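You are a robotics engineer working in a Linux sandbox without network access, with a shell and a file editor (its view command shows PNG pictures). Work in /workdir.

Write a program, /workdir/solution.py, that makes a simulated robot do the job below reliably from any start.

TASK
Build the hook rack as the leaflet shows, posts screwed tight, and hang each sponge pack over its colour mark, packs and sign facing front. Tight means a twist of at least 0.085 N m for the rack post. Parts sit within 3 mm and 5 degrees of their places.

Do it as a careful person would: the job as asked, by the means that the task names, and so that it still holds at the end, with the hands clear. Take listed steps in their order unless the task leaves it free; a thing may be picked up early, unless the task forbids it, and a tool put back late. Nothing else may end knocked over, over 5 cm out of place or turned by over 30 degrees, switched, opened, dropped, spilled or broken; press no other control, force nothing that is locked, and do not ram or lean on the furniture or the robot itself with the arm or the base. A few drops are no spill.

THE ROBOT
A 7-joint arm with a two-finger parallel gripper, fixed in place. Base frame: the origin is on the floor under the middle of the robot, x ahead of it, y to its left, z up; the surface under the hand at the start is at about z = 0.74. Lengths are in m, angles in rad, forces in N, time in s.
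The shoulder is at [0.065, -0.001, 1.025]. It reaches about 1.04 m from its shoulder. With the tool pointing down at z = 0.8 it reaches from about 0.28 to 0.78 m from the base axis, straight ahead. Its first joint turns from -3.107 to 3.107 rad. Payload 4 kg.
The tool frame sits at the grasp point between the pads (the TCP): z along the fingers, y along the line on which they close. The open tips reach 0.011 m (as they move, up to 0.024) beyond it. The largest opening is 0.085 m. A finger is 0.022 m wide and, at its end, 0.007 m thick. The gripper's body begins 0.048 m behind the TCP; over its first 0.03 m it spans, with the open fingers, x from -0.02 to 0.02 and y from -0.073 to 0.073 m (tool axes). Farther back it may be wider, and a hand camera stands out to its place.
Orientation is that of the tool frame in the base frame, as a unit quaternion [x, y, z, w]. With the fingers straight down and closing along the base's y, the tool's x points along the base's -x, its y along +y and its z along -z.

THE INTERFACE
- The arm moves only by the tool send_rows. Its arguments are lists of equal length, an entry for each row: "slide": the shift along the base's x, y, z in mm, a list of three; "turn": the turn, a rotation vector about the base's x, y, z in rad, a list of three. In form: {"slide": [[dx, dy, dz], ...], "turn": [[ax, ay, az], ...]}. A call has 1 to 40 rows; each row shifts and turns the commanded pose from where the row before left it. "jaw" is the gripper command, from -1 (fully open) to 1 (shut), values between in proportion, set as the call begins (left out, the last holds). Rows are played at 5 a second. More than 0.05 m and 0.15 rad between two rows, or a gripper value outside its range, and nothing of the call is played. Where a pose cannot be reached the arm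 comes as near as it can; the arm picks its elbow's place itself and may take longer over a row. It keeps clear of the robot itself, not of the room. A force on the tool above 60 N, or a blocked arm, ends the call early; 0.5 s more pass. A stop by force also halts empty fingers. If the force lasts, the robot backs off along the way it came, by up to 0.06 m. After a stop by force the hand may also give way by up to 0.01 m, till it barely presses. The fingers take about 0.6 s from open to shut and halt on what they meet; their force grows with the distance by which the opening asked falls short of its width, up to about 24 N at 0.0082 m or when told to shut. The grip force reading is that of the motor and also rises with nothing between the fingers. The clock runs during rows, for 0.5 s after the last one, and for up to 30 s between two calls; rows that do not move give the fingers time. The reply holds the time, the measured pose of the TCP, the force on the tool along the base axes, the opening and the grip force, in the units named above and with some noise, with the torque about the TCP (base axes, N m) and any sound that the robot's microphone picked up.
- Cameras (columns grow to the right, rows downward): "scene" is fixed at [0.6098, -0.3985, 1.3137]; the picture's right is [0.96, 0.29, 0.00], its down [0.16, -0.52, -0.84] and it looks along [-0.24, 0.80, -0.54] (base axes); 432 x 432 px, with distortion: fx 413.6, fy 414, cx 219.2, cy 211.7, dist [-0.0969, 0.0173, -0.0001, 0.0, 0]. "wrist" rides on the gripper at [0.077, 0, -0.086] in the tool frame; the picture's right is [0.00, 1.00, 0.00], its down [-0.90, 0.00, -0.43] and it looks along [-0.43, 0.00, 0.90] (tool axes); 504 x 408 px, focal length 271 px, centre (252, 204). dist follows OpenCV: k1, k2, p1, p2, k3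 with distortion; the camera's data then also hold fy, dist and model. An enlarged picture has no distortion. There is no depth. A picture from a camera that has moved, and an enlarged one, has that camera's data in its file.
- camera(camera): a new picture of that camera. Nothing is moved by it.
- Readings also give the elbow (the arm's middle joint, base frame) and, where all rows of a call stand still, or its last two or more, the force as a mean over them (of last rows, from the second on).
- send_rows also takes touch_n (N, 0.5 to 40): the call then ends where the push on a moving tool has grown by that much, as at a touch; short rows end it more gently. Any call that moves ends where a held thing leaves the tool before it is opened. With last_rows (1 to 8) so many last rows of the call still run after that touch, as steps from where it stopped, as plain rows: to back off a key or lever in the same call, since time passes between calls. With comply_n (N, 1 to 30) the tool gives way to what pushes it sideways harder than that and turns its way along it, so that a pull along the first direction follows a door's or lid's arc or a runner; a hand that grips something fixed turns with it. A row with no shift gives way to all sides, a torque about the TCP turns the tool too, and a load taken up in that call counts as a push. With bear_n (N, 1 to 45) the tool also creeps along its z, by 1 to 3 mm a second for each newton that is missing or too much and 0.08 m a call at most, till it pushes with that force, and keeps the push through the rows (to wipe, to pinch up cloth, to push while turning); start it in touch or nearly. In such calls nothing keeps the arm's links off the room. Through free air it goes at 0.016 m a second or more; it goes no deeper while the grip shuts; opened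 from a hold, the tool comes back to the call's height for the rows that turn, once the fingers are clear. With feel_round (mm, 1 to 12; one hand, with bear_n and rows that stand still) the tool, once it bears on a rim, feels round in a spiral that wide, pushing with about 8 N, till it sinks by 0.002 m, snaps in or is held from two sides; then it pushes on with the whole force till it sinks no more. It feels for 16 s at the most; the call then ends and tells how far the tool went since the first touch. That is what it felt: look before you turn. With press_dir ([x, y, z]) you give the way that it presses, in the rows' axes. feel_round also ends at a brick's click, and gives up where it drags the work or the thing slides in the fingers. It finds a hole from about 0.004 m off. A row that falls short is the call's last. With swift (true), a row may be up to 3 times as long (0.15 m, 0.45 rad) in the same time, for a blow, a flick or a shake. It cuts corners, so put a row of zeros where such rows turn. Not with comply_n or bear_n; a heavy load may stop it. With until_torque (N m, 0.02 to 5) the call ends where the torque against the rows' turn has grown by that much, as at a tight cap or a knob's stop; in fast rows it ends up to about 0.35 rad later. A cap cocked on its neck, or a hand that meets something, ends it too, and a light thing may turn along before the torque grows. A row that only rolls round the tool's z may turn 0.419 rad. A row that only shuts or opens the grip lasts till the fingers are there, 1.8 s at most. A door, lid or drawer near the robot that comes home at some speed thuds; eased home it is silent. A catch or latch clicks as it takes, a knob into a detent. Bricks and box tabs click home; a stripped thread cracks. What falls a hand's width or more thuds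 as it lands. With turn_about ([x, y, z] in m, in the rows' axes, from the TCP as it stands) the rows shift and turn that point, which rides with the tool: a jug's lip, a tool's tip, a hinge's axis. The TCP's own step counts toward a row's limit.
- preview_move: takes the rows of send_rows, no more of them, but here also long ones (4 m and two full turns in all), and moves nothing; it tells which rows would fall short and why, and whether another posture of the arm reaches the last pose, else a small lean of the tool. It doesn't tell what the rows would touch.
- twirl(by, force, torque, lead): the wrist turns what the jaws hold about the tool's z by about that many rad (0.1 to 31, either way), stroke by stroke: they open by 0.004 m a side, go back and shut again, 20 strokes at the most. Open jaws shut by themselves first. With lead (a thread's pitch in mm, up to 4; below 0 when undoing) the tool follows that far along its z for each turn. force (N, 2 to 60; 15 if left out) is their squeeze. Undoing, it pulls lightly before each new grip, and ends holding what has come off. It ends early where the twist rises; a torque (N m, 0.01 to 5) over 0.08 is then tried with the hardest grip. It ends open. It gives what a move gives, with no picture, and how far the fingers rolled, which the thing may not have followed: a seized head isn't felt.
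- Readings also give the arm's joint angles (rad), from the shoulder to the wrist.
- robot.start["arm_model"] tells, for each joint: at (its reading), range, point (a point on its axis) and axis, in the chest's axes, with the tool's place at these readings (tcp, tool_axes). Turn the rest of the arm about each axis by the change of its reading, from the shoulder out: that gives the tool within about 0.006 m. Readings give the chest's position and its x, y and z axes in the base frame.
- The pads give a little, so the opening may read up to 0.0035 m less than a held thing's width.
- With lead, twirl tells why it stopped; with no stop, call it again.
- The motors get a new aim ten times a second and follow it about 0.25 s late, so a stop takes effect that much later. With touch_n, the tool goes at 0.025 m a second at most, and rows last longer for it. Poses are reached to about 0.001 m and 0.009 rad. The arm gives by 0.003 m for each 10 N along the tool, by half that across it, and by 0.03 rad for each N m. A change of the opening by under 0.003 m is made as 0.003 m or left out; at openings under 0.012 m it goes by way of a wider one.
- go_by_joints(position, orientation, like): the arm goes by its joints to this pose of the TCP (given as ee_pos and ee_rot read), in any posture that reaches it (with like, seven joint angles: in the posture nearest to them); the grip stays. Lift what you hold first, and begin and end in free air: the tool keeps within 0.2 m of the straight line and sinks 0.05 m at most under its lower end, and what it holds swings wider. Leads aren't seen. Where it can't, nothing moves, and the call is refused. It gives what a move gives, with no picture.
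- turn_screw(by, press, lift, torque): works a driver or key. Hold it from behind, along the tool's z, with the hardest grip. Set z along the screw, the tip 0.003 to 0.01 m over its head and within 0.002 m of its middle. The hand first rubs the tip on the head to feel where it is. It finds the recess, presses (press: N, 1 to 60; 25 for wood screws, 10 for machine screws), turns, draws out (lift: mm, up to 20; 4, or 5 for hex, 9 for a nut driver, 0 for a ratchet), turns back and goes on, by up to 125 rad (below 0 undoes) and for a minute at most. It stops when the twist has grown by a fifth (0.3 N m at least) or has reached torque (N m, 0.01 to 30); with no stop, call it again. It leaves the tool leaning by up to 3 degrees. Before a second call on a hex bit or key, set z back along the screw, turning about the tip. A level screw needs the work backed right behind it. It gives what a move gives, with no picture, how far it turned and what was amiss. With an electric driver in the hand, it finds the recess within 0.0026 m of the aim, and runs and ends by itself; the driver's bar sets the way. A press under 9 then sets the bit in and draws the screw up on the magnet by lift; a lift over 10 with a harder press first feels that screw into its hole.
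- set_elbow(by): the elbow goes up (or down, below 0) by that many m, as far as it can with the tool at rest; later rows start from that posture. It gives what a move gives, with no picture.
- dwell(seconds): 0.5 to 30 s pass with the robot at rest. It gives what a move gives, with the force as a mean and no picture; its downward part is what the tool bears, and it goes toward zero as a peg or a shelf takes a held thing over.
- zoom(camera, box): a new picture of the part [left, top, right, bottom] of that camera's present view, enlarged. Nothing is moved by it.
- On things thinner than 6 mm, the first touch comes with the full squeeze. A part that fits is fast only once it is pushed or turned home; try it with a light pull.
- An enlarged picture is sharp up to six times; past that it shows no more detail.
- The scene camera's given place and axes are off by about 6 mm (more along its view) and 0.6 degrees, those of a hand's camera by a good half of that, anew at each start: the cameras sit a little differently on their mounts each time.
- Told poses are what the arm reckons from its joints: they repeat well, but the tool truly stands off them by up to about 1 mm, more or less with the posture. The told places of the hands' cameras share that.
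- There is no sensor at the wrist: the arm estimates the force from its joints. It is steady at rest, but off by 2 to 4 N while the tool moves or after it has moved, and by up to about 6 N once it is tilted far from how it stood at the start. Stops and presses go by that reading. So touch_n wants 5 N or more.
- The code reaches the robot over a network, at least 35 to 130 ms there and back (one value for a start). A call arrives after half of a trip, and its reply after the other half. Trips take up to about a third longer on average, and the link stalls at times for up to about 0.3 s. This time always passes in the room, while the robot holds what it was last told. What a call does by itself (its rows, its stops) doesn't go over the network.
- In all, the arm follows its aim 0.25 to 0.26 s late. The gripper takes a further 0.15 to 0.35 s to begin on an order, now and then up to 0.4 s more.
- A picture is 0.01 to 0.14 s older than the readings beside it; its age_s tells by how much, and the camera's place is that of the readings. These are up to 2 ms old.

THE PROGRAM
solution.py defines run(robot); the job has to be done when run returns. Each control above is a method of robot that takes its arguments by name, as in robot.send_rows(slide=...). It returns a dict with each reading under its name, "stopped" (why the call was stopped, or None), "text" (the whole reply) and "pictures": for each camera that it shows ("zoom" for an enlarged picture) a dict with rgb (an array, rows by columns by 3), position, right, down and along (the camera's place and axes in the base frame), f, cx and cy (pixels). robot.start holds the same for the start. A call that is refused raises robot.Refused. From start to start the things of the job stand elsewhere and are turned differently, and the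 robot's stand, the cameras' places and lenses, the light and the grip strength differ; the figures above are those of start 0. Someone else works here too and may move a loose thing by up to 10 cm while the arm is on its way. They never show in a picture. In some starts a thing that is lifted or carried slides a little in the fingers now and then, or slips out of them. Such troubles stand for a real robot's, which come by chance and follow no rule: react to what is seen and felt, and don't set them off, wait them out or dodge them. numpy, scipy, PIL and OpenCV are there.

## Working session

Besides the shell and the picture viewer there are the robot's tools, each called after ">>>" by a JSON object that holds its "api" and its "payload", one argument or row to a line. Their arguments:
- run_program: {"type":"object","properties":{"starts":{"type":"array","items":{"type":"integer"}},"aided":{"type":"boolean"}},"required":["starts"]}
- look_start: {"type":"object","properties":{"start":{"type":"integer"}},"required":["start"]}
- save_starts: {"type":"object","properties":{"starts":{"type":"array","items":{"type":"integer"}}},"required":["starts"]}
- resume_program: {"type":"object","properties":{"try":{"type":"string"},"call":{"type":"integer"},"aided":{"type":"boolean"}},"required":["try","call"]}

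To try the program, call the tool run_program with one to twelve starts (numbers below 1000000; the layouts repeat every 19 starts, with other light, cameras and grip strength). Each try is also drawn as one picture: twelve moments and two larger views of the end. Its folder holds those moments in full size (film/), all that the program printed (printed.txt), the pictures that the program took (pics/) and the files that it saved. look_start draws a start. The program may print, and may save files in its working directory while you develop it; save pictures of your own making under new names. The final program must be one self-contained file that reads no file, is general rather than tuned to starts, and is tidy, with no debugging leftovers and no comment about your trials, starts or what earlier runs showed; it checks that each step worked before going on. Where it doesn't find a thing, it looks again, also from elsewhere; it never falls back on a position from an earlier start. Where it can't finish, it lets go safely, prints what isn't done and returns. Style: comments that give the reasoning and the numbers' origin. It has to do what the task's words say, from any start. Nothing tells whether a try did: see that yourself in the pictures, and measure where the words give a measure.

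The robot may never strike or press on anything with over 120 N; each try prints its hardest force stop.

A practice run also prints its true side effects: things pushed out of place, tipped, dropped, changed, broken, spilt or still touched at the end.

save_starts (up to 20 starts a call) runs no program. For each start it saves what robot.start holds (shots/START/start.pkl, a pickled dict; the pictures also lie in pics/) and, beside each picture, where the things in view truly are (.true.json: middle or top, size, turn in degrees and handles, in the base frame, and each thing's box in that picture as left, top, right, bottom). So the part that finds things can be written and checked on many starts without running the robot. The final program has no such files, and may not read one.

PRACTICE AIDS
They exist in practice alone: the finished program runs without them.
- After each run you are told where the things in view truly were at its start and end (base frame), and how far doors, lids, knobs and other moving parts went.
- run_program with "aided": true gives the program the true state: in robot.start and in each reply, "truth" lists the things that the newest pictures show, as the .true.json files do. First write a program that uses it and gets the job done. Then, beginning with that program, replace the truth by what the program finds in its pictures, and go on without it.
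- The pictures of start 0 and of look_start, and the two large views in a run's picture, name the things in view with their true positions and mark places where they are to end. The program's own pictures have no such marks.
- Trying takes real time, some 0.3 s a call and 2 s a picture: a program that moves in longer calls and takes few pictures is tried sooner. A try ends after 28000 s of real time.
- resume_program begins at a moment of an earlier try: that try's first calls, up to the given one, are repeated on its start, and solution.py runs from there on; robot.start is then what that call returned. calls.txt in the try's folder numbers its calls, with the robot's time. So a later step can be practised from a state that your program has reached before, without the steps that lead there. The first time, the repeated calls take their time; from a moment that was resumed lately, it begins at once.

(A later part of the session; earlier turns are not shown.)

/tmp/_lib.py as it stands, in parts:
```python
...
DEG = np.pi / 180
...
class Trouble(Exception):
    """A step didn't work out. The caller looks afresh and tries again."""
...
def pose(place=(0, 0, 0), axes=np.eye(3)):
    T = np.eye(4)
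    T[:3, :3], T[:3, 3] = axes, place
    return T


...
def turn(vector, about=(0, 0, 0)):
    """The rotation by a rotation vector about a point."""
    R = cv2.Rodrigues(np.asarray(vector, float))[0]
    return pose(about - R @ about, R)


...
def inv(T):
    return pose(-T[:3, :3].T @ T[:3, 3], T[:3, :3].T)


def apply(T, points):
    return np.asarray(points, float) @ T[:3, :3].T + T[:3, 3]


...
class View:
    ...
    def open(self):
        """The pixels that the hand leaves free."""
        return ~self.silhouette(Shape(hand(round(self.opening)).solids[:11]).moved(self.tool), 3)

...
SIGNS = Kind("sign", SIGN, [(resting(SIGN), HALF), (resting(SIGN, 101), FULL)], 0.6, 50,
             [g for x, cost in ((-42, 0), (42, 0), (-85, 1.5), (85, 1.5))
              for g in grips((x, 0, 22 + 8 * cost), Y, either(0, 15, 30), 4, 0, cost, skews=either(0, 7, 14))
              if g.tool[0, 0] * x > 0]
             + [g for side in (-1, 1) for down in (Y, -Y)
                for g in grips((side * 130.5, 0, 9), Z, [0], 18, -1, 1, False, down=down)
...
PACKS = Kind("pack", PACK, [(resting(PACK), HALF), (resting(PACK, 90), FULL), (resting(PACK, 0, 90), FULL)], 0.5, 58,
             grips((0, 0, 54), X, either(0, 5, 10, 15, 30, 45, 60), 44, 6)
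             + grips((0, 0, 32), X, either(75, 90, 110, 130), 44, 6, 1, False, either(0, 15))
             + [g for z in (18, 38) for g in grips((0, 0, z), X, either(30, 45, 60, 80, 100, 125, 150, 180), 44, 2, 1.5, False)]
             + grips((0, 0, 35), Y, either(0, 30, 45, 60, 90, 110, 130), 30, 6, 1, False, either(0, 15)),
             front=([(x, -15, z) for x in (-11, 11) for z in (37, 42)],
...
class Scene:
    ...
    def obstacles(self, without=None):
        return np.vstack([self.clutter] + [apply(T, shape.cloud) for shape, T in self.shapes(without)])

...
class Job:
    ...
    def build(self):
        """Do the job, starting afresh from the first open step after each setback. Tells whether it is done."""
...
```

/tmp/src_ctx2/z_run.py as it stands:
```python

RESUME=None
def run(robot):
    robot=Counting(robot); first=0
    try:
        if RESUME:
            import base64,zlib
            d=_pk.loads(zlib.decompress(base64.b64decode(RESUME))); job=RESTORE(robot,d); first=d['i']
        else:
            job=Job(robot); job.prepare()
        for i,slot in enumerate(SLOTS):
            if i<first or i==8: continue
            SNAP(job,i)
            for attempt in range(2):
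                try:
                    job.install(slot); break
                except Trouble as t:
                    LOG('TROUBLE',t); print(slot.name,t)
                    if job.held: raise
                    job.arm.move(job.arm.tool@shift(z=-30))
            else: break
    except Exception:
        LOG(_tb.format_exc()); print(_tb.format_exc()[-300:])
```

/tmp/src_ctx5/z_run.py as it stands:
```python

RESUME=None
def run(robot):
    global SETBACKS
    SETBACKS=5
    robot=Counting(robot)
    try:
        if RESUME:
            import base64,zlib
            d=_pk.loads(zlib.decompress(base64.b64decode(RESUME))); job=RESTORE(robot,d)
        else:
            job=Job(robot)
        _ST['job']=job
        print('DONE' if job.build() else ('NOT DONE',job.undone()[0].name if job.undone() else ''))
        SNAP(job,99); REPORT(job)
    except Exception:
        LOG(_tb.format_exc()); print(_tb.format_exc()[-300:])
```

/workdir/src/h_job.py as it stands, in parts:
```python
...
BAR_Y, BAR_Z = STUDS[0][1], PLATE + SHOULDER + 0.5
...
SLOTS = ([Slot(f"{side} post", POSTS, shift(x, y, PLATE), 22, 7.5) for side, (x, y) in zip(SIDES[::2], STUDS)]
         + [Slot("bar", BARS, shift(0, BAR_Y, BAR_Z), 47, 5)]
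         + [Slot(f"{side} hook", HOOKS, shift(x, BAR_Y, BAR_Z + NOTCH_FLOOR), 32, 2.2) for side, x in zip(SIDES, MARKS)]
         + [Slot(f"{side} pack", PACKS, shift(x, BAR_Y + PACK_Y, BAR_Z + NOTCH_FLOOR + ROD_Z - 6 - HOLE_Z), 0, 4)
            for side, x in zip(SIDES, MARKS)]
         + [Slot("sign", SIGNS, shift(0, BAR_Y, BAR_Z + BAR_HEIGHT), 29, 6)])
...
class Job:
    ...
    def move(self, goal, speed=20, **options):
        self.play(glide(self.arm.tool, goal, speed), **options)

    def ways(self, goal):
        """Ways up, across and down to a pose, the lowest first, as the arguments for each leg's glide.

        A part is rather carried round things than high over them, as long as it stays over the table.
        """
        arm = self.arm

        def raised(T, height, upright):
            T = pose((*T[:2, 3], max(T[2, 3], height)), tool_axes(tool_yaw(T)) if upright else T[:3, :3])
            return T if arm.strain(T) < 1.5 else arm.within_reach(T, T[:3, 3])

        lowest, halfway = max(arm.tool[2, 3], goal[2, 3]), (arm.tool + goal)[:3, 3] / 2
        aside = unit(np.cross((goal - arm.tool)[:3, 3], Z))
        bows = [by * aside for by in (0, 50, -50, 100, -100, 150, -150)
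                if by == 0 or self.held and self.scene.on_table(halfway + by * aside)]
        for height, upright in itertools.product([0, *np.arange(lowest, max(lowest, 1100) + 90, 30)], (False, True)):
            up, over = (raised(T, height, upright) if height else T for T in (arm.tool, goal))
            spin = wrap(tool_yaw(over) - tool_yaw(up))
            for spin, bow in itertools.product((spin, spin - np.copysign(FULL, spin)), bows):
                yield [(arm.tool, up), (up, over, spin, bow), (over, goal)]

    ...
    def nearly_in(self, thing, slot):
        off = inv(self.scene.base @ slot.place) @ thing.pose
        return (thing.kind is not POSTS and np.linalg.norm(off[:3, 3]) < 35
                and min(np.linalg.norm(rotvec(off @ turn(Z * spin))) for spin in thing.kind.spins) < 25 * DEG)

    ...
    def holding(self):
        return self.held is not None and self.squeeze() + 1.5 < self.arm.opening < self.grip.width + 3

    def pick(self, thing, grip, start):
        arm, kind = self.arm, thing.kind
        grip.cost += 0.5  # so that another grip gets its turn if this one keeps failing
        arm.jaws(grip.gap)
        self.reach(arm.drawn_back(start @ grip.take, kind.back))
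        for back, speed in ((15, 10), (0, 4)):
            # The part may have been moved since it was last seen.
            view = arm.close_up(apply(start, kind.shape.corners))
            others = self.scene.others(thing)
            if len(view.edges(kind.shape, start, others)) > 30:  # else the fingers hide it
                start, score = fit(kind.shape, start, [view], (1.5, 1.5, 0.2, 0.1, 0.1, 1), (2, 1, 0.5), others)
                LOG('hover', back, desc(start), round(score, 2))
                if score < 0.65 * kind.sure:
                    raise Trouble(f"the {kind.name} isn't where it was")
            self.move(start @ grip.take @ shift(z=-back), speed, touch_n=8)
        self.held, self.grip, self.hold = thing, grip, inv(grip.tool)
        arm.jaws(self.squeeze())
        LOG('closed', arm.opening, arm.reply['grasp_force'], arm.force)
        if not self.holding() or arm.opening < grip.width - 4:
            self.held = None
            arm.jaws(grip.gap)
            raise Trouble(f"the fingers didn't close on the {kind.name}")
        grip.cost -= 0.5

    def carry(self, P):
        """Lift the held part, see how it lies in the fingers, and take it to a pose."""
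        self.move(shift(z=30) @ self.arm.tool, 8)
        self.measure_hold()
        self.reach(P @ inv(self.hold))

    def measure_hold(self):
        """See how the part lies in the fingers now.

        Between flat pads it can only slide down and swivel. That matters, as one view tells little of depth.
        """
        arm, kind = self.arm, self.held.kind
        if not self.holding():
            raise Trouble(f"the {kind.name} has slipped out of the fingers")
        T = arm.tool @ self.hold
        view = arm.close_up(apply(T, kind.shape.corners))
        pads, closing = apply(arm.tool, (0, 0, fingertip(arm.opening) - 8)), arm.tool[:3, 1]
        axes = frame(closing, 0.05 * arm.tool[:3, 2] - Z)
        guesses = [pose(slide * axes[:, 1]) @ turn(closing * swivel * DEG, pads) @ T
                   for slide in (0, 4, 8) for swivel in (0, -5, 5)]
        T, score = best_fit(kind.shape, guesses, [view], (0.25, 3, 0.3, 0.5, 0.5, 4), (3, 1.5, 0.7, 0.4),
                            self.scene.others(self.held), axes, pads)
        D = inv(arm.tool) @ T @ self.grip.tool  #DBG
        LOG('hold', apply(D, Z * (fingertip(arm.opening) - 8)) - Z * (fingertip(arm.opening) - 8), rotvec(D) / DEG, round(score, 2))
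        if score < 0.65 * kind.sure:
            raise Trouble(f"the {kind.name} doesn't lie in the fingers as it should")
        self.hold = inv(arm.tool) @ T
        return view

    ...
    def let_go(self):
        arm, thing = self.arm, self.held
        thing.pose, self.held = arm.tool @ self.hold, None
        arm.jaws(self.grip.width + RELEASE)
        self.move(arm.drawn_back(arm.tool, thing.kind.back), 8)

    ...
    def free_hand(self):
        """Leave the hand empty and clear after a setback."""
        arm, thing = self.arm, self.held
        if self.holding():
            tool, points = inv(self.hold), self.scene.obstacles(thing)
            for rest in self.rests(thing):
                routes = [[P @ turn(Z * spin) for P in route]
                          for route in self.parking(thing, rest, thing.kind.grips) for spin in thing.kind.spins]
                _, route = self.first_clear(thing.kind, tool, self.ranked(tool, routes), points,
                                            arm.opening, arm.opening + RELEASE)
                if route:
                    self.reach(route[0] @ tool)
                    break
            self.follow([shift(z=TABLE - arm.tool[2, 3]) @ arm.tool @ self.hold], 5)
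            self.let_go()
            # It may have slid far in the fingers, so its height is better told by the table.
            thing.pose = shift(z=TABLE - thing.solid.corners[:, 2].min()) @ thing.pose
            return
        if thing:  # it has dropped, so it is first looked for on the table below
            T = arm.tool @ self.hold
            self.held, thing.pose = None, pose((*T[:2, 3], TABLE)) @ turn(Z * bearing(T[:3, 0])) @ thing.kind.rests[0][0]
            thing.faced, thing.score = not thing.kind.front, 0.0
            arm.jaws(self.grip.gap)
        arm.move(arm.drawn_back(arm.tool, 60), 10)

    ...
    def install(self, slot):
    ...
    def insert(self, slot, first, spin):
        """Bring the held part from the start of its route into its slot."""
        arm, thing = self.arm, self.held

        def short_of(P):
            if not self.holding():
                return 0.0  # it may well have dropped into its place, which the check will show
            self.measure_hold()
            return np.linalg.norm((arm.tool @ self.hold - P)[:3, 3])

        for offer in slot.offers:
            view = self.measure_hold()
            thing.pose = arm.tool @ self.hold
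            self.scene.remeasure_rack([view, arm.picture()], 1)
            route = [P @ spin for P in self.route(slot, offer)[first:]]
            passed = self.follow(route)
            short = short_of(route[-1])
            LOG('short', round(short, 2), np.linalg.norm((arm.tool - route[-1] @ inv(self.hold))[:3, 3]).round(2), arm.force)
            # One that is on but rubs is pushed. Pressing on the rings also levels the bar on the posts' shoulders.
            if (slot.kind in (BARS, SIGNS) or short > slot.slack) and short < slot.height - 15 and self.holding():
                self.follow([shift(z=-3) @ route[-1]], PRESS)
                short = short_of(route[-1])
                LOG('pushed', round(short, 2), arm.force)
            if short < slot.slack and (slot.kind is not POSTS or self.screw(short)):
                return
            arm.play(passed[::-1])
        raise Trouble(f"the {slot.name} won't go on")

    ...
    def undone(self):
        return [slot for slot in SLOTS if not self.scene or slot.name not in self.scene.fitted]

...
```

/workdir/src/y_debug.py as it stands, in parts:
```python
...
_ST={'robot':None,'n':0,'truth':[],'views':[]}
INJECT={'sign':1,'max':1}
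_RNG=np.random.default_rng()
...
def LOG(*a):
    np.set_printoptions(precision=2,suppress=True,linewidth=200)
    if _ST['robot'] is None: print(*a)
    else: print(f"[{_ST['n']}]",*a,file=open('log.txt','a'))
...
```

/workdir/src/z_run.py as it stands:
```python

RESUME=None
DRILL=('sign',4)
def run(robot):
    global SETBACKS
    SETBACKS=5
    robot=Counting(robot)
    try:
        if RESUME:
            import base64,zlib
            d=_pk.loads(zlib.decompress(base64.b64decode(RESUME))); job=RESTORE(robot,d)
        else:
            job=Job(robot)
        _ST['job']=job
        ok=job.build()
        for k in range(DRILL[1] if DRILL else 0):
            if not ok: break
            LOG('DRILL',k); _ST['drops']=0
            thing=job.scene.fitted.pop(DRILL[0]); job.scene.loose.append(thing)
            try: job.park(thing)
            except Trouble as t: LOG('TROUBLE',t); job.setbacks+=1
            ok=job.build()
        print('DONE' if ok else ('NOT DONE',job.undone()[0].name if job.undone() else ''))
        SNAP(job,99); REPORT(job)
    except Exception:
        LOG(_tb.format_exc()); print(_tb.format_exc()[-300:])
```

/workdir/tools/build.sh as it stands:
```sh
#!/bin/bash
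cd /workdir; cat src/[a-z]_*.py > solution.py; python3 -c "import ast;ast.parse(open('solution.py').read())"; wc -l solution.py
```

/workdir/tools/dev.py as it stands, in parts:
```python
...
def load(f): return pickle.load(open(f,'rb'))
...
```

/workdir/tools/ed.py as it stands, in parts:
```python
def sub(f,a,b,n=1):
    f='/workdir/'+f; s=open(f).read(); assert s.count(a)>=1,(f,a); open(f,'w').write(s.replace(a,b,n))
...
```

```bash
cd /workdir && cat src/d_vision.py src/e_find.py
```

```text
# ---------------------------------------------------------------- measuring in pictures

class View:
    """A picture with its camera's pose, and the hand that stood in its way."""

    def __init__(self, picture, mount=np.eye(4), tool=None, opening=85):
        self.rgb = np.asarray(picture["rgb"], np.uint8)
        self.told = pose(1000 * np.array(picture["position"]),
                         frame(np.array(picture["along"]), np.array(picture["down"])))
        self.focal = picture["f"]
        self.centre = np.array([picture["cx"], picture["cy"]]) - 0.5
        self.tool, self.opening, self.blurs = tool, opening, {}
        self.remount(mount)

    def remount(self, mount):
        self.camera = self.told @ mount
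        self.eye = self.camera[:3, 3]

    def narrowed(self, columns):
        """The same view with fewer pixels."""
        scale = columns / self.rgb.shape[1]
        cx, cy = (self.centre + 0.5) * scale
        picture = dict(rgb=cv2.resize(self.rgb, None, fx=scale, fy=scale, interpolation=cv2.INTER_AREA),
                       position=self.eye / 1000, down=self.camera[:3, 1], along=self.camera[:3, 2],
                       f=self.focal * scale, cx=cx, cy=cy)
        return View(picture, tool=self.tool, opening=self.opening)

    def project(self, points):
        """Pixels, and depths along the view."""
        p = (points - self.eye) @ self.camera[:3, :3]
        depth = np.maximum(p[..., 2], 1.0)
        return self.centre + self.focal * p[..., :2] / depth[..., None], depth

    def contains(self, points, border=3):
        pixels, _ = self.project(points)
        return ((pixels > border) & (pixels < np.array(self.rgb.shape[1::-1]) - 1 - border)).all(-1)

    def rays(self, pixels=None):
        if pixels is None:
            pixels = np.dstack(np.meshgrid(*map(np.arange, self.rgb.shape[1::-1])))
        rays = np.concatenate([(pixels - self.centre) / self.focal, np.ones_like(pixels[..., :1])], -1)
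        return unit(rays) @ self.camera[:3, :3].T

    def on_plane(self, pixels, height):
        rays = self.rays(pixels)
        return self.eye + rays * (height - self.eye[2]) / np.minimum(rays[..., 2:], -1e-3)

    def silhouette(self, shape, grow=0):
        """The pixels that a shape covers, with a rim of so many more."""
        mask = np.zeros(self.rgb.shape[:2], np.uint8)
        for solid in shape.solids:
            pixels, depth = self.project(Shape([solid]).corners)
            if depth.min() > 1:
                cv2.fillConvexPoly(mask, cv2.convexHull(np.int32(np.clip(pixels.round(), -9999, 9999))), 1)
        return cv2.dilate(mask, np.ones((2 * grow + 1,) * 2)) > 0

    @cached_property
    def open(self):
        """The pixels that the hand leaves free."""
        return ~self.silhouette(Shape(hand(round(self.opening)).solids[:11]).moved(self.tool), 3)

    def colours(self, points, blur=0.0):
        """The colours at a two-dimensional array of points; blur is in pixels."""
        level = int(np.clip(np.round(np.log2(max(blur, 0.1) / 0.7)), -1, 3))
        if level not in self.blurs:
            self.blurs[level] = cv2.GaussianBlur(self.rgb, (0, 0), 0.7 * 2.0 ** level)
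        pixels = self.project(points)[0].astype(np.float32)
        return np.float32(cv2.remap(self.blurs[level], pixels, None, cv2.INTER_LINEAR,
                                    borderMode=cv2.BORDER_REPLICATE))

    def shows(self, points, others=None):
        """Which points lie in the picture with neither the hand nor the other things before them."""
        seen = self.contains(points)
        if self.tool is not None and seen.any():
            back = inv(self.tool)
            fingers = Shape(hand(round(self.opening)).solids[:12])
            seen[seen] = ~fingers.hides(apply(back, points[seen]), apply(back, self.eye), 1.0)
        if others is not None and seen.any():
            seen[seen] = ~others.hides(points[seen], self.eye, -0.3)
        return seen

    def edges(self, shape, T, others=None):
        """A shape's edges that show here, in the shape's own frame."""
        edges = shape.edges(apply(inv(T), self.eye))
        points = apply(T, edges[:, :3])
        side_on = np.linalg.norm(np.cross(edges[:, 3:] @ T[:3, :3].T, unit(points - self.eye)), axis=1)
        return edges[self.shows(points, others) & (side_on > 0.2)]

    def seek(self, edges, T, reach):
        """Look across each edge, within reach, for the picture's own edge.

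        Gives the points, the directions searched, the offsets found, and their weights (0 to 1).
        """
        points, along = apply(T, edges[:, :3]), edges[:, 3:] @ T[:3, :3].T
        across = unit(np.cross(along, points - self.eye))
        pixel = np.median(self.project(points)[1]) / self.focal
        reach = max(reach, 1.5 * pixel)
        offsets = np.linspace(-1.4, 1.4, 15) * reach
        step = offsets[1] - offsets[0]
        grid = points[:, None] + offsets[:, None] * across[:, None]
        # Three lines side by side average the grain away.
        profile = sum(self.colours(grid + side * max(step, pixel) * along[:, None], 0.6 * step / pixel)
                      for side in (-1.5, 0, 1.5)) / 3
        slope = np.linalg.norm(profile[:, 2:] - profile[:, :-2], axis=2) * max(1, 0.7 * pixel / step)
        left, mid, right = slope[:, :-2], slope[:, 1:-1], slope[:, 2:]
        peak = (mid >= left) & (mid > right)
        where = offsets[2:-2] + step * (right - left) / np.maximum(4 * mid - 2 * left - 2 * right, 1e-6) * peak
        # Faint edges of shiny parts must count nearly as much as their glaring highlights.
        merit = peak * mid ** 2 / (mid ** 2 + EDGE_CONTRAST ** 2) * np.exp(-(where / reach) ** 2)
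        best = np.arange(len(points)), merit.argmax(1)
        return points, across, where[best], merit[best]


EDGE_CONTRAST = 10.0  # grey levels; grain stays under about a third of it


def stitch(a, b, c, d):
    """Four quarters (top row first) as one picture. Each has its own exposure, which the seams reveal."""
    seams = [(a[:, -1], b[:, 0]), (c[:, -1], d[:, 0]), (a[-1], c[0]), (b[-1], d[0])]
    steps = [np.median(np.log((q.sum(1) + 1.0) / (p.sum(1) + 1.0))) for p, q in seams]
    gains = np.exp(np.linalg.pinv([[1, -1, 0, 0], [0, 0, 1, -1], [1, 0, -1, 0], [0, 1, 0, -1]]) @ steps)
    a, b, c, d = (gain * tile for gain, tile in zip(gains, (a, b, c, d)))
    return np.uint8(np.clip(np.vstack([np.hstack([a, b]), np.hstack([c, d])]).round(), 0, 255))


def twist_rows(points, across, about):
    """How offsets across edges change with a small shift and a small turn about a point."""
    return np.hstack([across, np.cross(points - about, across)])


def nudge(twist, about):
    return pose(twist[:3]) @ turn(twist[3:], about)


def fit(shape, T, views, slack, reaches=(4, 2, 1, 0.5), others=None, axes=np.eye(3), about=None):
    """Refine a pose on the edges in the views.

    slack tells how far the pose may be off: three shifts in mm and three turns in degrees, along
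    the given axes, about the given point. Gives the pose and the share of edges that matched.
    """
    about = apply(T, shape.corners.mean(0)) if about is None else about
    scale = np.kron(np.eye(2), axes) * np.array(slack) * [1, 1, 1, DEG, DEG, DEG]
    start, state = T, np.zeros(6)
    for reach in reaches:
        seen = [(view, view.edges(shape, T, others)) for view in views]
        seen = [(view, edges) for view, edges in seen if len(edges) > 5]
        if not seen:
            return T, 0.0
        for _ in range(3):
            points, across, offset, weight = map(np.concatenate, zip(*[v.seek(e, T, reach) for v, e in seen]))
            rows = twist_rows(points, across, about + (scale @ state)[:3]) @ scale
            # Neighbouring samples err alike, so each counts as if it were off by the whole reach.
            weighted = rows.T * weight / max(reach, 0.7) ** 2
            state += np.linalg.solve(weighted @ rows + np.eye(6), weighted @ offset - state)
            T = nudge(scale @ state, about) @ start
    return T, match(shape, T, views, others)


def best_fit(shape, guesses, *arguments, jolts=0):
    """The best fit from several guesses. The first is the likeliest, so the others must beat it clearly.

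    Highlights and shadows run beside the true edges and may catch a fit; jolts of 3 mm shake it free.
    """
    fits = [fit(shape, T, *arguments) for T in guesses]
    T, score = fits[np.argmax([score + 0.03 * (i == 0) for i, (_, score) in enumerate(fits)])]
    size = np.repeat([3, 6 / np.ptp(shape.corners, axis=0).max()], 3)
    for jolt in np.random.default_rng(0).normal(size=(jolts, 6)) * size:
        other, better = fit(shape, nudge(jolt, apply(T, shape.corners.mean(0))) @ T, *arguments)
        if better > score + 0.015:
            T, score = other, better
    return T, score


def match(shape, T, views, others=None):
    """The share of a shape's edges that the views confirm, in place and in direction."""
    total, count = 0.0, 15
    for view in views:
        edges = view.edges(shape, T, others)
        if len(edges) > 5:
            points, across, offset, weight = view.seek(edges, T, 0.7)
            pixel = np.median(view.project(points)[1]) / view.focal
            ways = np.stack([across, np.cross(across, unit(points - view.eye))], 1) * max(pixel, 0.3)
            points = (points + offset[:, None] * across)[:, None]
            slope = ((view.colours(points + ways, 0.7) - view.colours(points - ways, 0.7)) ** 2).sum(2)
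            total += weight @ ((slope[:, 0] - slope[:, 1]) / (slope.sum(1) + 1))
            count += len(edges)
    return total / count

def find_base(view):
    """The base's pose, from its three marks: round spots on a pale ground, in a row."""
    pale = cv2.GaussianBlur(view.rgb.min(2), (0, 0), 0.7)
    spots = []
    for level in np.percentile(pale, 99) * np.linspace(0.9, 0.5, 5):
        for outline in cv2.findContours(np.uint8(pale < level), cv2.RETR_LIST, cv2.CHAIN_APPROX_NONE)[0]:
            rim = view.on_plane(outline[:, 0].astype(float), TABLE + PLATE)
            middle = rim.mean(0)
            radii = np.linalg.norm(rim - middle, axis=1)
            if (abs(radii.mean() - MARK_RADIUS) < 2.5 and radii.std() < 1.2
                    and all(np.linalg.norm(middle - spot) > 10 for spot in spots)):
                spots.append(middle)
    found = [(None, 0.35)]
    for a, b, c in itertools.permutations(spots, 3):
        if abs(np.linalg.norm(c - a) - np.ptp(MARKS)) < 8 and np.linalg.norm(a + c - 2 * b) < 6:
            guess = pose(b - PLATE * Z) @ turn(Z * bearing(c - a)) @ shift(y=-MARK_Y)
            found.append(fit(BASE, guess, [view], (5, 5, 8, 0.5, 0.5, 2), (5, 3, 1.5)))
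    return max(found, key=lambda f: f[1])[0]


def calibrate(views, fingers, base):
    """Find how the camera truly sits, and the base's pose.

    The views show the base from all round. Only its marks are used: a glaring plate looks larger
    than it is, but a spot keeps its middle. The view of the fingers ties the result to the pads.
    Gives the mount, the base's pose, and the share of edges that matched.
    """
    tip = fingertip(fingers.opening)
    outline = np.vstack([line((11, y, tip - 3), (-11, y, tip - 3), step=1) + [0, 0, 3, 0, 0, 0]
                         for y in np.array([-0.5, 0.5]) * fingers.opening]
                        + [line((-11, y, tip - 4), (-11, y, tip - 30), step=1)
                           for y in np.array([-0.5, 0.5]) * fingers.opening])
    # The mount is off by some 4 mm and 0.4 degrees; the base lies level on the table.
    scale = np.array([4, 4, 4, *[0.4 * DEG] * 3, 10, 10, 1, 0.1 * DEG, 0.1 * DEG, 3 * DEG])
    start, state = pose((*base[:2, 3], TABLE)) @ turn(Z * bearing(base[:3, 0])), np.zeros(12)
    for reach in np.repeat((9, 6, 4, 2, 1, 0.5, 0.5), 3):
        twist = scale * state
        mount, base = nudge(twist[:6], np.zeros(3)), nudge(twist[6:], start[:3, 3]) @ start
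        rows, offsets, weights = [], [], []
        for view in [*views, fingers]:
            view.remount(mount)
            on_base = view is not fingers
            points, across, offset, weight = (view.seek(np.vstack(BASE.drawn), base, reach) if on_base
                                              else view.seek(outline, view.tool, max(reach, 1)))
            by_mount = -twist_rows(points, across, view.eye) @ np.kron(np.eye(2), view.camera[:3, :3])
            rows.append(np.hstack([by_mount, on_base * twist_rows(points, across, base[:3, 3])]) * scale)
            offsets.append(offset)
            # The pads' edges can only be told apart once the marks have come close.
            weights.append(weight * (view.shows(points) if on_base else 2 * (reach <= 2)))
        rows, offsets, weights = map(np.concatenate, (rows, offsets, weights))
        weighted = rows.T * weights / max(reach, 1) ** 2
        state += np.linalg.solve(weighted @ rows + np.eye(12), weighted @ offsets - state)
    return mount, base, match(BASE, base, views)


class Field:
    """What several views show above a patch of the table, as grids of level slices."""

    def __init__(self, views, middle, half, table_colour, step=2.5):
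        """middle is a pose on the table and half the patch's extent along its x and y."""
        self.middle, self.step = middle, step
        self.views = [view.narrowed(504) for view in views]  # a plain picture is finer than the grid
        ticks = [np.arange(-h, h, step) for h in half]
        self.grid = apply(middle, np.stack([*np.meshgrid(*ticks, indexing="ij"),
                                            np.zeros([len(t) for t in ticks])], -1)).astype(np.float32)
        self.bare = [self.bare_table(view, table_colour) for view in self.views]
        self.features = [self.describe(*each) for each in zip(views, self.views, self.bare)]

    @staticmethod
    def bare_table(view, colour):
        """Shade and glare change the table's brightness, but hardly its hue."""
        ratio = (cv2.GaussianBlur(view.rgb, (0, 0), 0.7) + 1.0) / colour
        light = ratio.mean(2)
        alike = (np.abs(np.log(ratio / light[..., None])) < 0.13).all(2)
        # The camera sets its exposure anew for each picture.
        usual = light[alike & view.open & (light > 0.6) & (light < 1.6)]
        light /= np.median(usual) if len(usual) else 1
        return alike & (light > 0.72) & (light < 1.45)

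    def describe(self, fine, view, bare):
        """For each pixel: its edge (six numbers), whether it is bare table, whether it is of use.

        The edge is held as tt' - nn', where t runs along it and n across. With a direction d,
        d'(tt' - nn')d is then 1 for an edge along d, -1 for one across it, 0 on average for clutter.
        """
        rgb = cv2.GaussianBlur(np.float32(fine.rgb), (0, 0), 0.6)
        gx, gy = (cv2.Sobel(rgb, cv2.CV_32F, *order, scale=0.25) for order in ((1, 0), (0, 1)))
        cos, sin = (gx * gx - gy * gy).sum(2), (2 * gx * gy).sum(2)
        limit = np.hypot(cos, sin) + (1.5 * EDGE_CONTRAST) ** 2
        cos, sin = (cv2.resize(part / limit, bare.shape[::-1], interpolation=cv2.INTER_AREA) for part in (cos, sin))
        weight, angle = np.hypot(cos, sin), np.arctan2(sin, cos)[..., None] / 2
        rays = view.rays()
        n = unit(np.cross(rays, np.cos(angle) * view.camera[:3, 1] - np.sin(angle) * view.camera[:3, 0]))
        features = np.dstack([weight[..., None] * (pairs(np.cross(rays, n)) - pairs(n)), bare, np.ones_like(bare)])
        pixel = (view.eye[2] - TABLE) / view.focal
        return cv2.GaussianBlur(np.float32(features * view.open[..., None]), (0, 0), 0.6 * self.step / pixel)

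    def explain(self, shape, T, flat=False):
        """Take a known thing out of the search. Of a flat one, which may carry others, only the edges."""
        for view, features, bare in zip(self.views, self.features, self.bare):
            covered = view.silhouette(shape.moved(T), 2)
            bare |= covered
            features[covered, 6] = 0.5 * features[covered, 7]
            if flat:
                covered = np.zeros(covered.shape, np.uint8)
                for pixel in view.project(apply(T, Shape(shape.solids, shape.drawn, 2).creases[:, :3]))[0]:
                    cv2.circle(covered, np.int32(np.clip(pixel.round(), -9, 999)), 3, 1, -1)
            features[covered > 0, :6] = 0

    def ignore_wider(self, width):
        """Take all that is wider than this out of the search, so that a small part stands out."""
        for view, features, bare in zip(self.views, self.features, self.bare):
            pixels = int(width * view.focal / (view.eye[2] - TABLE)) | 1
            disc = cv2.getStructuringElement(cv2.MORPH_ELLIPSE, (pixels, pixels))
            wide = cv2.morphologyEx(np.uint8(~bare), cv2.MORPH_OPEN, disc)
            wide = cv2.dilate(wide, np.ones((pixels // 3 | 1,) * 2)) > 0
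            features[wide, :6], features[wide, 6] = 0, 0.5 * features[wide, 7]

    def gather(self, images, height):
        """The sum of one image of each view, as they lie on the level at that height."""
        grid = self.grid + np.float32(height * Z)
        return sum(cv2.remap(image, view.project(grid)[0].astype(np.float32), None, cv2.INTER_LINEAR)
                   for view, image in zip(self.views, images))

    def responses(self):
        """A function that tells, in percent, how well the views bear out a wanted feature all over a level."""

        @lru_cache(32)
        def level(height):
            total = self.gather(self.features, height)
            return np.int8(100 * total[..., :7] / (total[..., 7:] + 0.7))

        @lru_cache(500)
        def response(height, *quarters):
            return np.int8((np.float32(level(height)) @ np.float32(np.array(quarters) / 4)).clip(-127, 127))

        return lambda height, wanted: response(3 * round(height / 3), *np.round(4 * wanted))

    def search(self, shape, rest, count, period=2 * np.pi):
        """The likeliest poses of a shape that lies in a rest pose, anywhere, turned by up to period.

        Its edges should show, its body should hide the table, and the table should show round it.
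        """
        rest = shift(*-apply(rest, shape.corners).mean(0)[:2]) @ rest
        pick = np.random.default_rng(0).choice
        eyes = apply(inv(rest), [130 * heading(a) + 400 * Z for a in np.arange(4) * np.pi / 2 + 0.6])
        edges = pick(np.vstack([shape.edges(eye) for eye in eyes]), 120)
        body = apply(rest, pick(shape.cloud, 300))
        around = (body + 22 * unit(np.random.default_rng(0).normal(size=body.shape) * [1, 1, 0])) * [1, 1, 0]
        around = around[np.linalg.norm((around[:, None] - body)[..., :2], axis=2).min(1) > 12]
        points = np.vstack([apply(rest, edges[:, :3]), body[:20], pick(around, 20)])
        radius = np.linalg.norm(points[:, :2], axis=1).max()
        rim = int(radius / self.step) + 2
        rows, columns = self.grid.shape[:2]
        best, best_yaw = np.full((rows, columns), -np.inf, np.float32), np.zeros((rows, columns))
        response = self.responses()
        for yaw in np.linspace(0, period, 1 + int(period * radius / (1.7 * self.step)), endpoint=False):
            R = turn(Z * yaw)[:3, :3]
            wanted = np.zeros((len(points), 7))
            wanted[:120, :6] = pairs(edges[:, 3:] @ (self.middle[:3, :3] @ R @ rest[:3, :3]).T) * [1, 1, 1, 2, 2, 2]
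            wanted[120:, 6] = np.repeat([-1, 1], 20)
            total = np.zeros((rows + 2 * rim, columns + 2 * rim), np.int16)
            for (i, j, _), p, w in zip(rim - np.round(points @ R.T / self.step).astype(int), points, wanted):
                total[i:i + rows, j:j + columns] += response(p[2], w)
            total = total[rim:-rim, rim:-rim]
            best_yaw[total > best] = yaw
            best = np.maximum(best, total)
        peaks = np.argwhere((best == cv2.dilate(best, np.ones((5, 5)))) & self.past_edge)
        peaks = sorted(map(tuple, peaks), key=lambda cell: -best[cell])[:count]
        return [pose(self.grid[cell], self.middle[:3, :3]) @ turn(Z * best_yaw[cell]) @ rest for cell in peaks]

    def seen_through(self, height):
        """Of the views that show each cell of a level, the share that see bare table through it."""
        masks = [np.float32(np.dstack([bare & view.open, view.open])) for view, bare in zip(self.views, self.bare)]
        through, seen = np.moveaxis(self.gather(masks, height), 2, 0)
        return through / np.maximum(seen, 1e-3)

    @cached_property
    def top(self):
        """The cells amid what looks like table, and a little way from its edge."""
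        top = cv2.morphologyEx(np.uint8(self.seen_through(0) > 0.6), cv2.MORPH_OPEN, np.ones((5, 5)))
        if top.any():
            cv2.fillConvexPoly(top, cv2.convexHull(cv2.findNonZero(top)), 1)
        return cv2.erode(top, np.ones((5, 5))) > 0

    @property
    def past_edge(self):
        """The cells behind the table's near edge. Before it lies the floor."""
        return np.maximum.accumulate(self.top) | ~self.top.any(0)

    def clutter(self):
        """Points on whatever else stands on the table: where hardly a view sees through to its top."""
        points, solid = [], np.uint8(self.past_edge)
        for height in np.arange(0, CLUTTER_HEIGHT, 8):
            solid = cv2.morphologyEx(solid & (self.seen_through(height) <= 0.2), cv2.MORPH_OPEN, np.ones((5, 5)))
            points.append(self.grid[::3, ::3][solid[::3, ::3] > 0] + (height + 8) * Z)
        return np.vstack(points)


CLUTTER_HEIGHT = 95  # the boxes and bottles round the work are all lower


def pairs(v):
    return v[..., [0, 1, 2, 0, 0, 1]] * v[..., [0, 1, 2, 1, 2, 2]]


def table_colour(views, base):
    """The colour that most of the ground round the base has."""
    ring = apply(base, [[(175, 90, 0) * heading(a) for a in np.linspace(0, 2 * np.pi, 90)]])
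    return np.median(np.vstack([view.colours(ring, 1)[0][view.shows(ring[0])] for view in views]), axis=0)
```

```bash
cd /workdir && cat tools/resume.sh; ls runs/019_start7 | grep -v '^v0' ; grep -E "SNAP|pushed|short" runs/019_start7/log.txt | tail -12; python3 - <<'E'
import json,glob
f=sorted(glob.glob('shots/0/**/*.true.json',recursive=True))[0]
d=json.load(open(f)); print(f); print(str(d)[:900])
E
```

```text
#!/bin/bash
# resume.sh run snap
cd /workdir; bash tools/build.sh >/dev/null
python3 - "$1" "$2" <<'P'
import sys,base64,zlib,pickle
b=open(f'runs/{sys.argv[1]}/snap{sys.argv[2]}.pkl','rb').read()
s=open('solution.py').read().replace('RESUME=None','RESUME='+repr(base64.b64encode(zlib.compress(b))))
open('solution.py','w').write(s); print('call',pickle.loads(b)['n'],len(s))
P
calls.txt
film
film.png
log.txt
pics
printed.txt
snap0.pkl
snap1.pkl
snap2.pkl
snap3.pkl
snap4.pkl
snap5.pkl
snap6.pkl
snap7.pkl
snap8.pkl
snap9.pkl
snap99.pkl
solution.py
[209] SNAP 5 0 time 581.0
[229] short 0.86 0.68 [ 0.6  0.1 -0.4]
[238] SNAP 6 0 time 631.2
[260] short 1.29 1.22 [ 0.  -1.5 -0.7]
[269] SNAP 7 0 time 678.9
[289] short 0.43 0.45 [ 0.1 -1.7 -0.7]
[298] SNAP 8 0 time 725.2
[319] short 1.01 0.85 [-1.8  0.4  0.6]
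[328] SNAP 9 0 time 780.8
[388] short 1.3 1.79 [0.5 0.3 0.2]
[390] pushed 1.48 [-0.6 -4.   5. ]
[405] SNAP 99 0 time 885.7
shots/0/pics/000_scene.true.json
{'time_s': 0.0, 'things': [{'name': 'hook rack base', 'centre': [0.454, 0.356, 0.751], 'size': [0.29, 0.12, 0.022], 'yaw': -54.0, 'tilt': 0, 'foot_top_z': [0.74, 0.762], 'box': [205, 207, 302, 292]}, {'name': 'notched bar', 'centre': [0.325, 0.207, 0.749], 'size': [0.268, 0.017, 0.018], 'yaw': -48.0, 'tilt': 0, 'foot_top_z': [0.74, 0.758], 'box': [150, 237, 200, 321]}, {'name': 'saddle hook', 'centre': [0.518, 0.135, 0.771], 'size': [0.016, 0.071, 0.022], 'yaw': -49.0, 'tilt': 3, 'foot_top_z': [0.758, 0.783], 'box': [238, 297, 275, 318]}, {'name': 'saddle hook', 'centre': [0.547, 0.101, 0.771], 'size': [0.016, 0.071, 0.022], 'yaw': -49.0, 'tilt': 3, 'foot_top_z': [0.758, 0.783], 'box': [249, 313, 288, 336]}, {'name': 'saddle hook', 'centre': [0.576, 0.067, 0.771], 'size': [0.016, 0.071, 0.022], 'yaw': -49.0, 'tilt': 3, 'foot_top_z': [0.758, 0.783], 'box': [262, 330, 302, 355]}, {'name': 
```

```bash
cd /workdir && cp -r src /tmp/src_ctx6 && python3 - <<'E'
exec(open('/workdir/tools/ed.py').read())
f='src/h_job.py'
sub(f,'''    def measure_hold(self):
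        """See how the part lies in the fingers now.

        Between flat pads it can only slide down and swivel. That matters, as one view tells little of depth.
        """''','''    def measure_hold(self, in_rack=False):
        """See how the part lies in the fingers now. In the rack other parts may hide it, which is no fault.

        Between flat pads it can only slide down and swivel. That matters, as one view tells little of depth.
        """''')
sub(f,'''        if score < 0.65 * kind.sure:
            raise Trouble(f"the {kind.name} doesn't lie in the fingers as it should")
        self.hold = inv(arm.tool) @ T
        return view''','''        if score > 0.65 * kind.sure:
            self.hold = inv(arm.tool) @ T
        elif not in_rack:
            raise Trouble(f"the {kind.name} doesn't lie in the fingers as it should")
        self.held.pose = arm.tool @ self.hold
        return view''')
sub(f,'''            self.measure_hold()
            return np.linalg.norm((arm.tool @ self.hold - P)[:3, 3])

        for offer in slot.offers:
            view = self.measure_hold()
            thing.pose = arm.tool @ self.hold
''','''            self.measure_hold(in_rack=True)
            return np.linalg.norm((arm.tool @ self.hold - P)[:3, 3])

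        for offer in slot.offers:
            view = self.measure_hold(in_rack=bool(first))
''')
sub(f,'''        arm, thing = self.arm, self.held

        def short_of(P):''','''        arm = self.arm

        def short_of(P):''')
sub(f,'''        if self.holding():
            tool, points = inv(self.hold), self.scene.obstacles(thing)
''','''        if self.holding():
            thing.pose = arm.tool @ self.hold
            if any(self.nearly_in(thing, slot) for slot in self.undone() if slot.kind is thing.kind is PACKS):
                return self.let_go()  # it is on its hook, which would come along
            tool, points = inv(self.hold), self.scene.obstacles(thing)
''')
sub(f,'''                LOG('pushed', round(short, 2), arm.force)
''','''                LOG('pushed', round(short, 2), arm.force)
                VARIANT(self, slot, route)  #DBG
''')
sub('src/y_debug.py',"INJECT={'sign':1,'max':1}","INJECT={}")
open('/workdir/src/y_debug.py','a').write('''
def VARIANT(job,slot,route):
    v=_ST.get('variant'); arm=job.arm
    if not v or slot.kind is not SIGNS: return
    back=job.scene.base[:3,1]
    for dy,dz,tilt in v:
        arm.move(pose(dy*back+dz*Z)@turn(job.scene.base[:3,0]*tilt*DEG,apply(job.scene.base,(0,BAR_Y,BAR_Z+18)))@arm.tool,1.0)
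        LOG('variant',dy,dz,tilt,(arm.force@job.scene.base[:3,:3]).round(1))
def TILTS(job):
    r=job.robot.camera(camera='scene'); T=r.get('truth') or []
    LOG('TILTS',_ST.get('variant'),[(t['name'].split()[-1][0],t.get('tilt')) for t in T if t['name'].split()[-1] in ('hook','sign','bar')])
''')
s=open('/workdir/src/z_run.py').read()
a=s.index('        for k in range(DRILL'); b=s.index("        print('DONE'")
s=s[:a]+'''        TILTS(job)
        for v in VARIANTS:
            _ST['variant']=v
            job.scene.loose.append(job.scene.fitted.pop('sign'))
            job.install(SLOTS[-1]); job.robot.dwell(seconds=20); TILTS(job)
'''+s[b:]
s=s.replace("DRILL=('sign',4)","VARIANTS=[[(0,-2,0)],[(0,-2,0),(-1.5,0,0)],[(0,0,0)],[(-1.5,0,0),(0,-2,0)],[(0,0,0)],[(0,-2,-2),(-1.5,0,0)],[(0,0,0)],[(0,-2,0),(-1.5,0,0),(0,4,0),(2,0,0),(0,-4,0),(-2,0,0)]]")
open('/workdir/src/z_run.py','w').write(s)
E
bash tools/resume.sh 019_start7 9
```

```text
call 328 271149
```

>>> {"api": "resume_program", "payload": {
  "try": "019_start7",
  "call": 328,
  "aided": true
}}

```text
start 7: the program ran to its end; ended at 1225 s after 215 calls; force stops 0; side effects: none; picture: runs/022_start7/film.png
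truly, at the start (base frame, m): hook rack base middle [0.464, 0.445, 0.751], turned -41.0 degrees; notched bar middle [0.364, 0.364, 0.749], turned -31.0 degrees; saddle hook middle [0.366, 0.153, 0.771], turned -47.0 degrees; saddle hook middle [0.396, 0.12, 0.771], turned -47.0 degrees; saddle hook middle [0.426, 0.087, 0.771], turned -47.0 degrees; pink sponge pack middle [0.169, 0.4, 0.785], turned -47.0 degrees; orange sponge pack middle [0.342, 0.603, 0.785], turned 34.0 degrees; purple sponge pack middle [0.196, 0.449, 0.785], turned 156.0 degrees; hook rack sign middle [0.332, 0.297, 0.766], turned -45.0 degrees; rack post middle [0.638, 0.287, 0.818], turned 135.0 degrees; rack post middle [0.558, 0.246, 0.818], turned 125.0 degrees; label feeder middle [0.223, 0.733, 0.777], turned -45.0 degrees; mascara box middle [0.071, 0.636, 0.751], turned -45.0 degrees; face powder box middle [0.004, 0.555, 0.752], turned -45.0 degrees; hook holder middle [0.412, 0.135, 0.76], turned -47.0 degrees; hook rack leaflet middle [0.657, 0.57, 0.873], turned -46.0 degrees
truly, at the end (base frame, m): hook rack base middle [0.464, 0.446, 0.751], turned -41.0 degrees; notched bar middle [0.487, 0.472, 0.882], turned -41.0 degrees; saddle hook middle [0.469, 0.45, 0.876], turned -41.0 degrees; saddle hook middle [0.521, 0.405, 0.876], turned -41.0 degrees; saddle hook middle [0.415, 0.497, 0.876], turned -41.0 degrees; pink sponge pack middle [0.411, 0.492, 0.837], turned -40.0 degrees; orange sponge pack middle [0.466, 0.447, 0.837], turned -40.0 degrees; purple sponge pack middle [0.518, 0.402, 0.837], turned -41.0 degrees; hook rack sign middle [0.486, 0.471, 0.917], turned -41.0 degrees; rack post middle [0.393, 0.554, 0.831], turned 167.0 degrees; rack post middle [0.581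, 0.39, 0.831], turned 141.0 degrees; hook rack leaflet middle [0.657, 0.57, 0.873], turned -46.0 degrees; hook holder middle [0.412, 0.135, 0.76], turned -47.0 degrees; serum bottle middle [0.786, 0.157, 0.784], turned -45.0 degrees; roll-on perfume middle [0.742, 0.113, 0.78], turned -45.0 degrees
truly, parts that move: brown carton back top flap turns from 90 (shut) to 0 (open) degrees: 0 at the start, 0 to 0 on the way, 0 at the end; brown carton back wall turns from 90 (shut) to 0 (open) degrees: 178 at the start, 178 to 178 on the way, 178 at the end; brown carton back bottom flap turns from 90 (shut) to 0 (open) degrees: 0 at the start, 0 to 0 on the way, 0 at the end
0); TILTS(job)
    ~~~~~~~~~~~^^^^^^^^^^^
  File "solution.py", line 1867, in install
    self.pick(thing, grip, start)
    ~~~~~~~~~^^^^^^^^^^^^^^^^^^^^
  File "solution.py", line 1684, in pick
    raise Trouble(f"the {kind.name} isn't where it was")
<run_path>.Trouble: the sign isn't where it was
```

```bash
cd /workdir && grep -E "TILTS|variant|pushed|hover|TROUBLE|CHECK sign" runs/022_start7/log.txt | cut -c1-150 | tail -50
```

```text
[343] hover 15 [332.9 297.9 740.1] yaw -45.0 z[-0. -0.  1.] 0.73
[345] hover 0 [332.8 297.9 740.1] yaw -44.9 z[-0. -0.  1.] 0.75
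[356] pushed 2.63 [-3.1 -2.4  9.3]
[365] CHECK sign [ 0.25 -1.73  1.13] [ 2.04 -0.04 -0.04] 2.1 0.84 839.5
[371] CHECK sign [ 0.03 -0.49  0.97] [-1.92 -0.04 -0.03] 1.1 0.61 847.8
[372] TILTS None [('b', 2), ('h', 6), ('h', 6), ('h', 6), ('s', 2)]
[381] hover 15 [487.4 471.5 888.1] yaw -41.2 z[ 0.01 -0.01  1.  ] 0.57
[383] hover 0 [485.9 470.3 888.1] yaw -40.5 z[ 0.01 -0.01  1.  ] 0.65
[392] pushed 2.46 [-2.3 -0.1  8.3]
[393] variant 0 -2 0 [-1.6 -2.5 10.9]
[402] CHECK sign [ 0.32 -1.52  1.26] [ 2.37 -0.08 -0.14] 2.0 0.82 910.0
[404] TILTS [(0, -2, 0)] [('b', 3), ('h', 6), ('h', 6), ('h', 6), ('s', 3)]
[413] hover 15 [487.9 471.8 890.3] yaw -41.1 z[-0.03 -0.03  1.  ] 0.73
[415] hover 0 [487.8 471.8 890.4] yaw -41.1 z[-0.03 -0.03  1.  ] 0.78
[424] pushed 4.23 [-2.3 -3.2  6.3]
[425] variant 0 -2 0 [ 0.3 -4.9  8.9]
[426] variant -1.5 0 0 [ 0.5 -1.7  8.4]
[435] CHECK sign [-0.83 -1.26 -5.57] [-0.47  0.81  0.08] 5.8 0.66 980.2
[437] TILTS [(0, -2, 0), (-1.5, 0, 0)] [('b', 3), ('h', 6), ('h', 6), ('h', 6), ('s', 3)]
[446] hover 15 [487.8 472.1 890.5] yaw -41.2 z[-0.03 -0.03  1.  ] 0.74
[448] hover 0 [487.6 471.8 890.5] yaw -41.1 z[-0.03 -0.03  1.  ] 0.8
[457] pushed 3.28 [-3.5 -3.4 11. ]
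[458] variant 0 0 0 [-0.3 -4.8 11.1]
[467] CHECK sign [ 0.2  -1.69  1.08] [ 2.21 -0.13 -0.12] 2.0 0.83 1048.3
[469] TILTS [(0, 0, 0)] [('b', 2), ('h', 6), ('h', 6), ('h', 6), ('s', 2)]
[478] hover 15 [487.3 471.8 886.8] yaw -41.1 z[ 0.02 -0.02  1.  ] 0.58
[480] hover 0 [486.1 470.4 886.9] yaw -40.4 z[ 0.02 -0.02  1.  ] 0.55
[489] pushed 2.86 [-2.7 -2.4  7.3]
[490] variant -1.5 0 0 [-0.2  0.2  7. ]
[491] variant 0 -2 0 [-0.3  0.4  9.4]
[500] CHECK sign [-0.18 -1.57  1.01] [ 1.74 -0.14 -0.13] 1.9 0.83 1119.7
[502] TILTS [(-1.5, 0, 0), (0, -2, 0)] [('b', 2), ('h', 5), ('h', 5), ('h', 5), ('s', 2)]
[511] hover 15 [487.1 471.8 890.3] yaw -41.1 z[-0.02 -0.02  1.  ] 0.7
[513] hover 0 [487.3 472.  890.3] yaw -41.1 z[-0.02 -0.02  1.  ] 0.78
[522] pushed 3.32 [-4.5 -4.8  9.7]
[523] variant 0 0 0 [-0.4 -6.4  9.7]
[532] CHECK sign [-1.39 -1.35 -5.66] [-0.14  0.44  0.02] 6.0 0.66 1189.1
[534] TILTS [(0, 0, 0)] [('b', 3), ('h', 7), ('h', 7), ('h', 7), ('s', 3)]
[543] hover 15 [489.1 469.7 887.3] yaw -39.8 z[ 0.04 -0.04  1.  ] 0.3
    job.install(SLOTS[-1]); job.robot.dwell(seconds=20); TILTS(job)
```

```bash
cd /workdir && python3 - <<'E'
import re
s=open('/workdir/src/z_run.py').read()
s=re.sub(r"VARIANTS=.*","VARIANTS=[[(-3,0,0),(0,-2,0)],[(0,0,0)],[(-4,0,0),(0,-3,0),(0,3,0)],[(0,0,0)],[(0,-3,0),(-4,0,0),(0,3,0)],[(0,0,0)],[(-3,0,-3),(0,-3,0),(0,3,0)],[(0,0,0)],[(-3,0,2),(0,-3,0),(0,3,0)],[(0,0,0)],[(-3,0,0),(0,-3,0),(0,5,0),(0,-5,0),(0,5,0),(0,-5,0),(0,3,0)]]",s,1)
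s=s.replace("job.install(SLOTS[-1]); job.robot.dwell","job.setbacks=0; job.build(); job.robot.dwell").replace("        TILTS(job)\n        for","        TILTS(job); job.inspect=lambda:0\n        for")
open('/workdir/src/z_run.py','w').write(s)
E
bash tools/resume.sh 019_start7 9
```

```text
call 328 271257<stdin>:3: DeprecationWarning: 'count' is passed as positional argument
```

>>> {"api": "resume_program", "payload": {
  "try": "019_start7",
  "call": 328,
  "aided": true
}}

```text
start 7: the program ran to its end; ended at 1658 s after 418 calls; force stops 0; side effects: none; picture: runs/023_start7/film.png
truly, at the start (base frame, m): hook rack base middle [0.464, 0.445, 0.751], turned -41.0 degrees; notched bar middle [0.364, 0.364, 0.749], turned -31.0 degrees; saddle hook middle [0.366, 0.153, 0.771], turned -47.0 degrees; saddle hook middle [0.396, 0.12, 0.771], turned -47.0 degrees; saddle hook middle [0.426, 0.087, 0.771], turned -47.0 degrees; pink sponge pack middle [0.169, 0.4, 0.785], turned -47.0 degrees; orange sponge pack middle [0.342, 0.603, 0.785], turned 34.0 degrees; purple sponge pack middle [0.196, 0.449, 0.785], turned 156.0 degrees; hook rack sign middle [0.332, 0.297, 0.766], turned -45.0 degrees; rack post middle [0.638, 0.287, 0.818], turned 135.0 degrees; rack post middle [0.558, 0.246, 0.818], turned 125.0 degrees; label feeder middle [0.223, 0.733, 0.777], turned -45.0 degrees; mascara box middle [0.071, 0.636, 0.751], turned -45.0 degrees; face powder box middle [0.004, 0.555, 0.752], turned -45.0 degrees; hook holder middle [0.412, 0.135, 0.76], turned -47.0 degrees; hook rack leaflet middle [0.657, 0.57, 0.873], turned -46.0 degrees
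truly, at the end (base frame, m): hook rack base middle [0.464, 0.446, 0.751], turned -41.0 degrees; notched bar middle [0.487, 0.472, 0.881], turned -41.0 degrees; saddle hook middle [0.469, 0.45, 0.876], turned -41.0 degrees; saddle hook middle [0.521, 0.404, 0.876], turned -41.0 degrees; saddle hook middle [0.415, 0.497, 0.876], turned -41.0 degrees; pink sponge pack middle [0.411, 0.492, 0.838], turned -41.0 degrees; orange sponge pack middle [0.466, 0.447, 0.838], turned -41.0 degrees; purple sponge pack middle [0.518, 0.401, 0.838], turned -42.0 degrees; hook rack sign middle [0.487, 0.471, 0.916], turned -41.0 degrees; rack post middle [0.393, 0.554, 0.831], turned 166.0 degrees; rack post middle [0.581, 0.39, 0.831], turned 141.0 degrees; hook holder middle [0.412, 0.135, 0.76], turned -47.0 degrees; hook rack leaflet middle [0.657, 0.57, 0.873], turned -46.0 degrees; address label middle [0.179, 0.688, 0.815], turned -45.0 degrees
DONE
```

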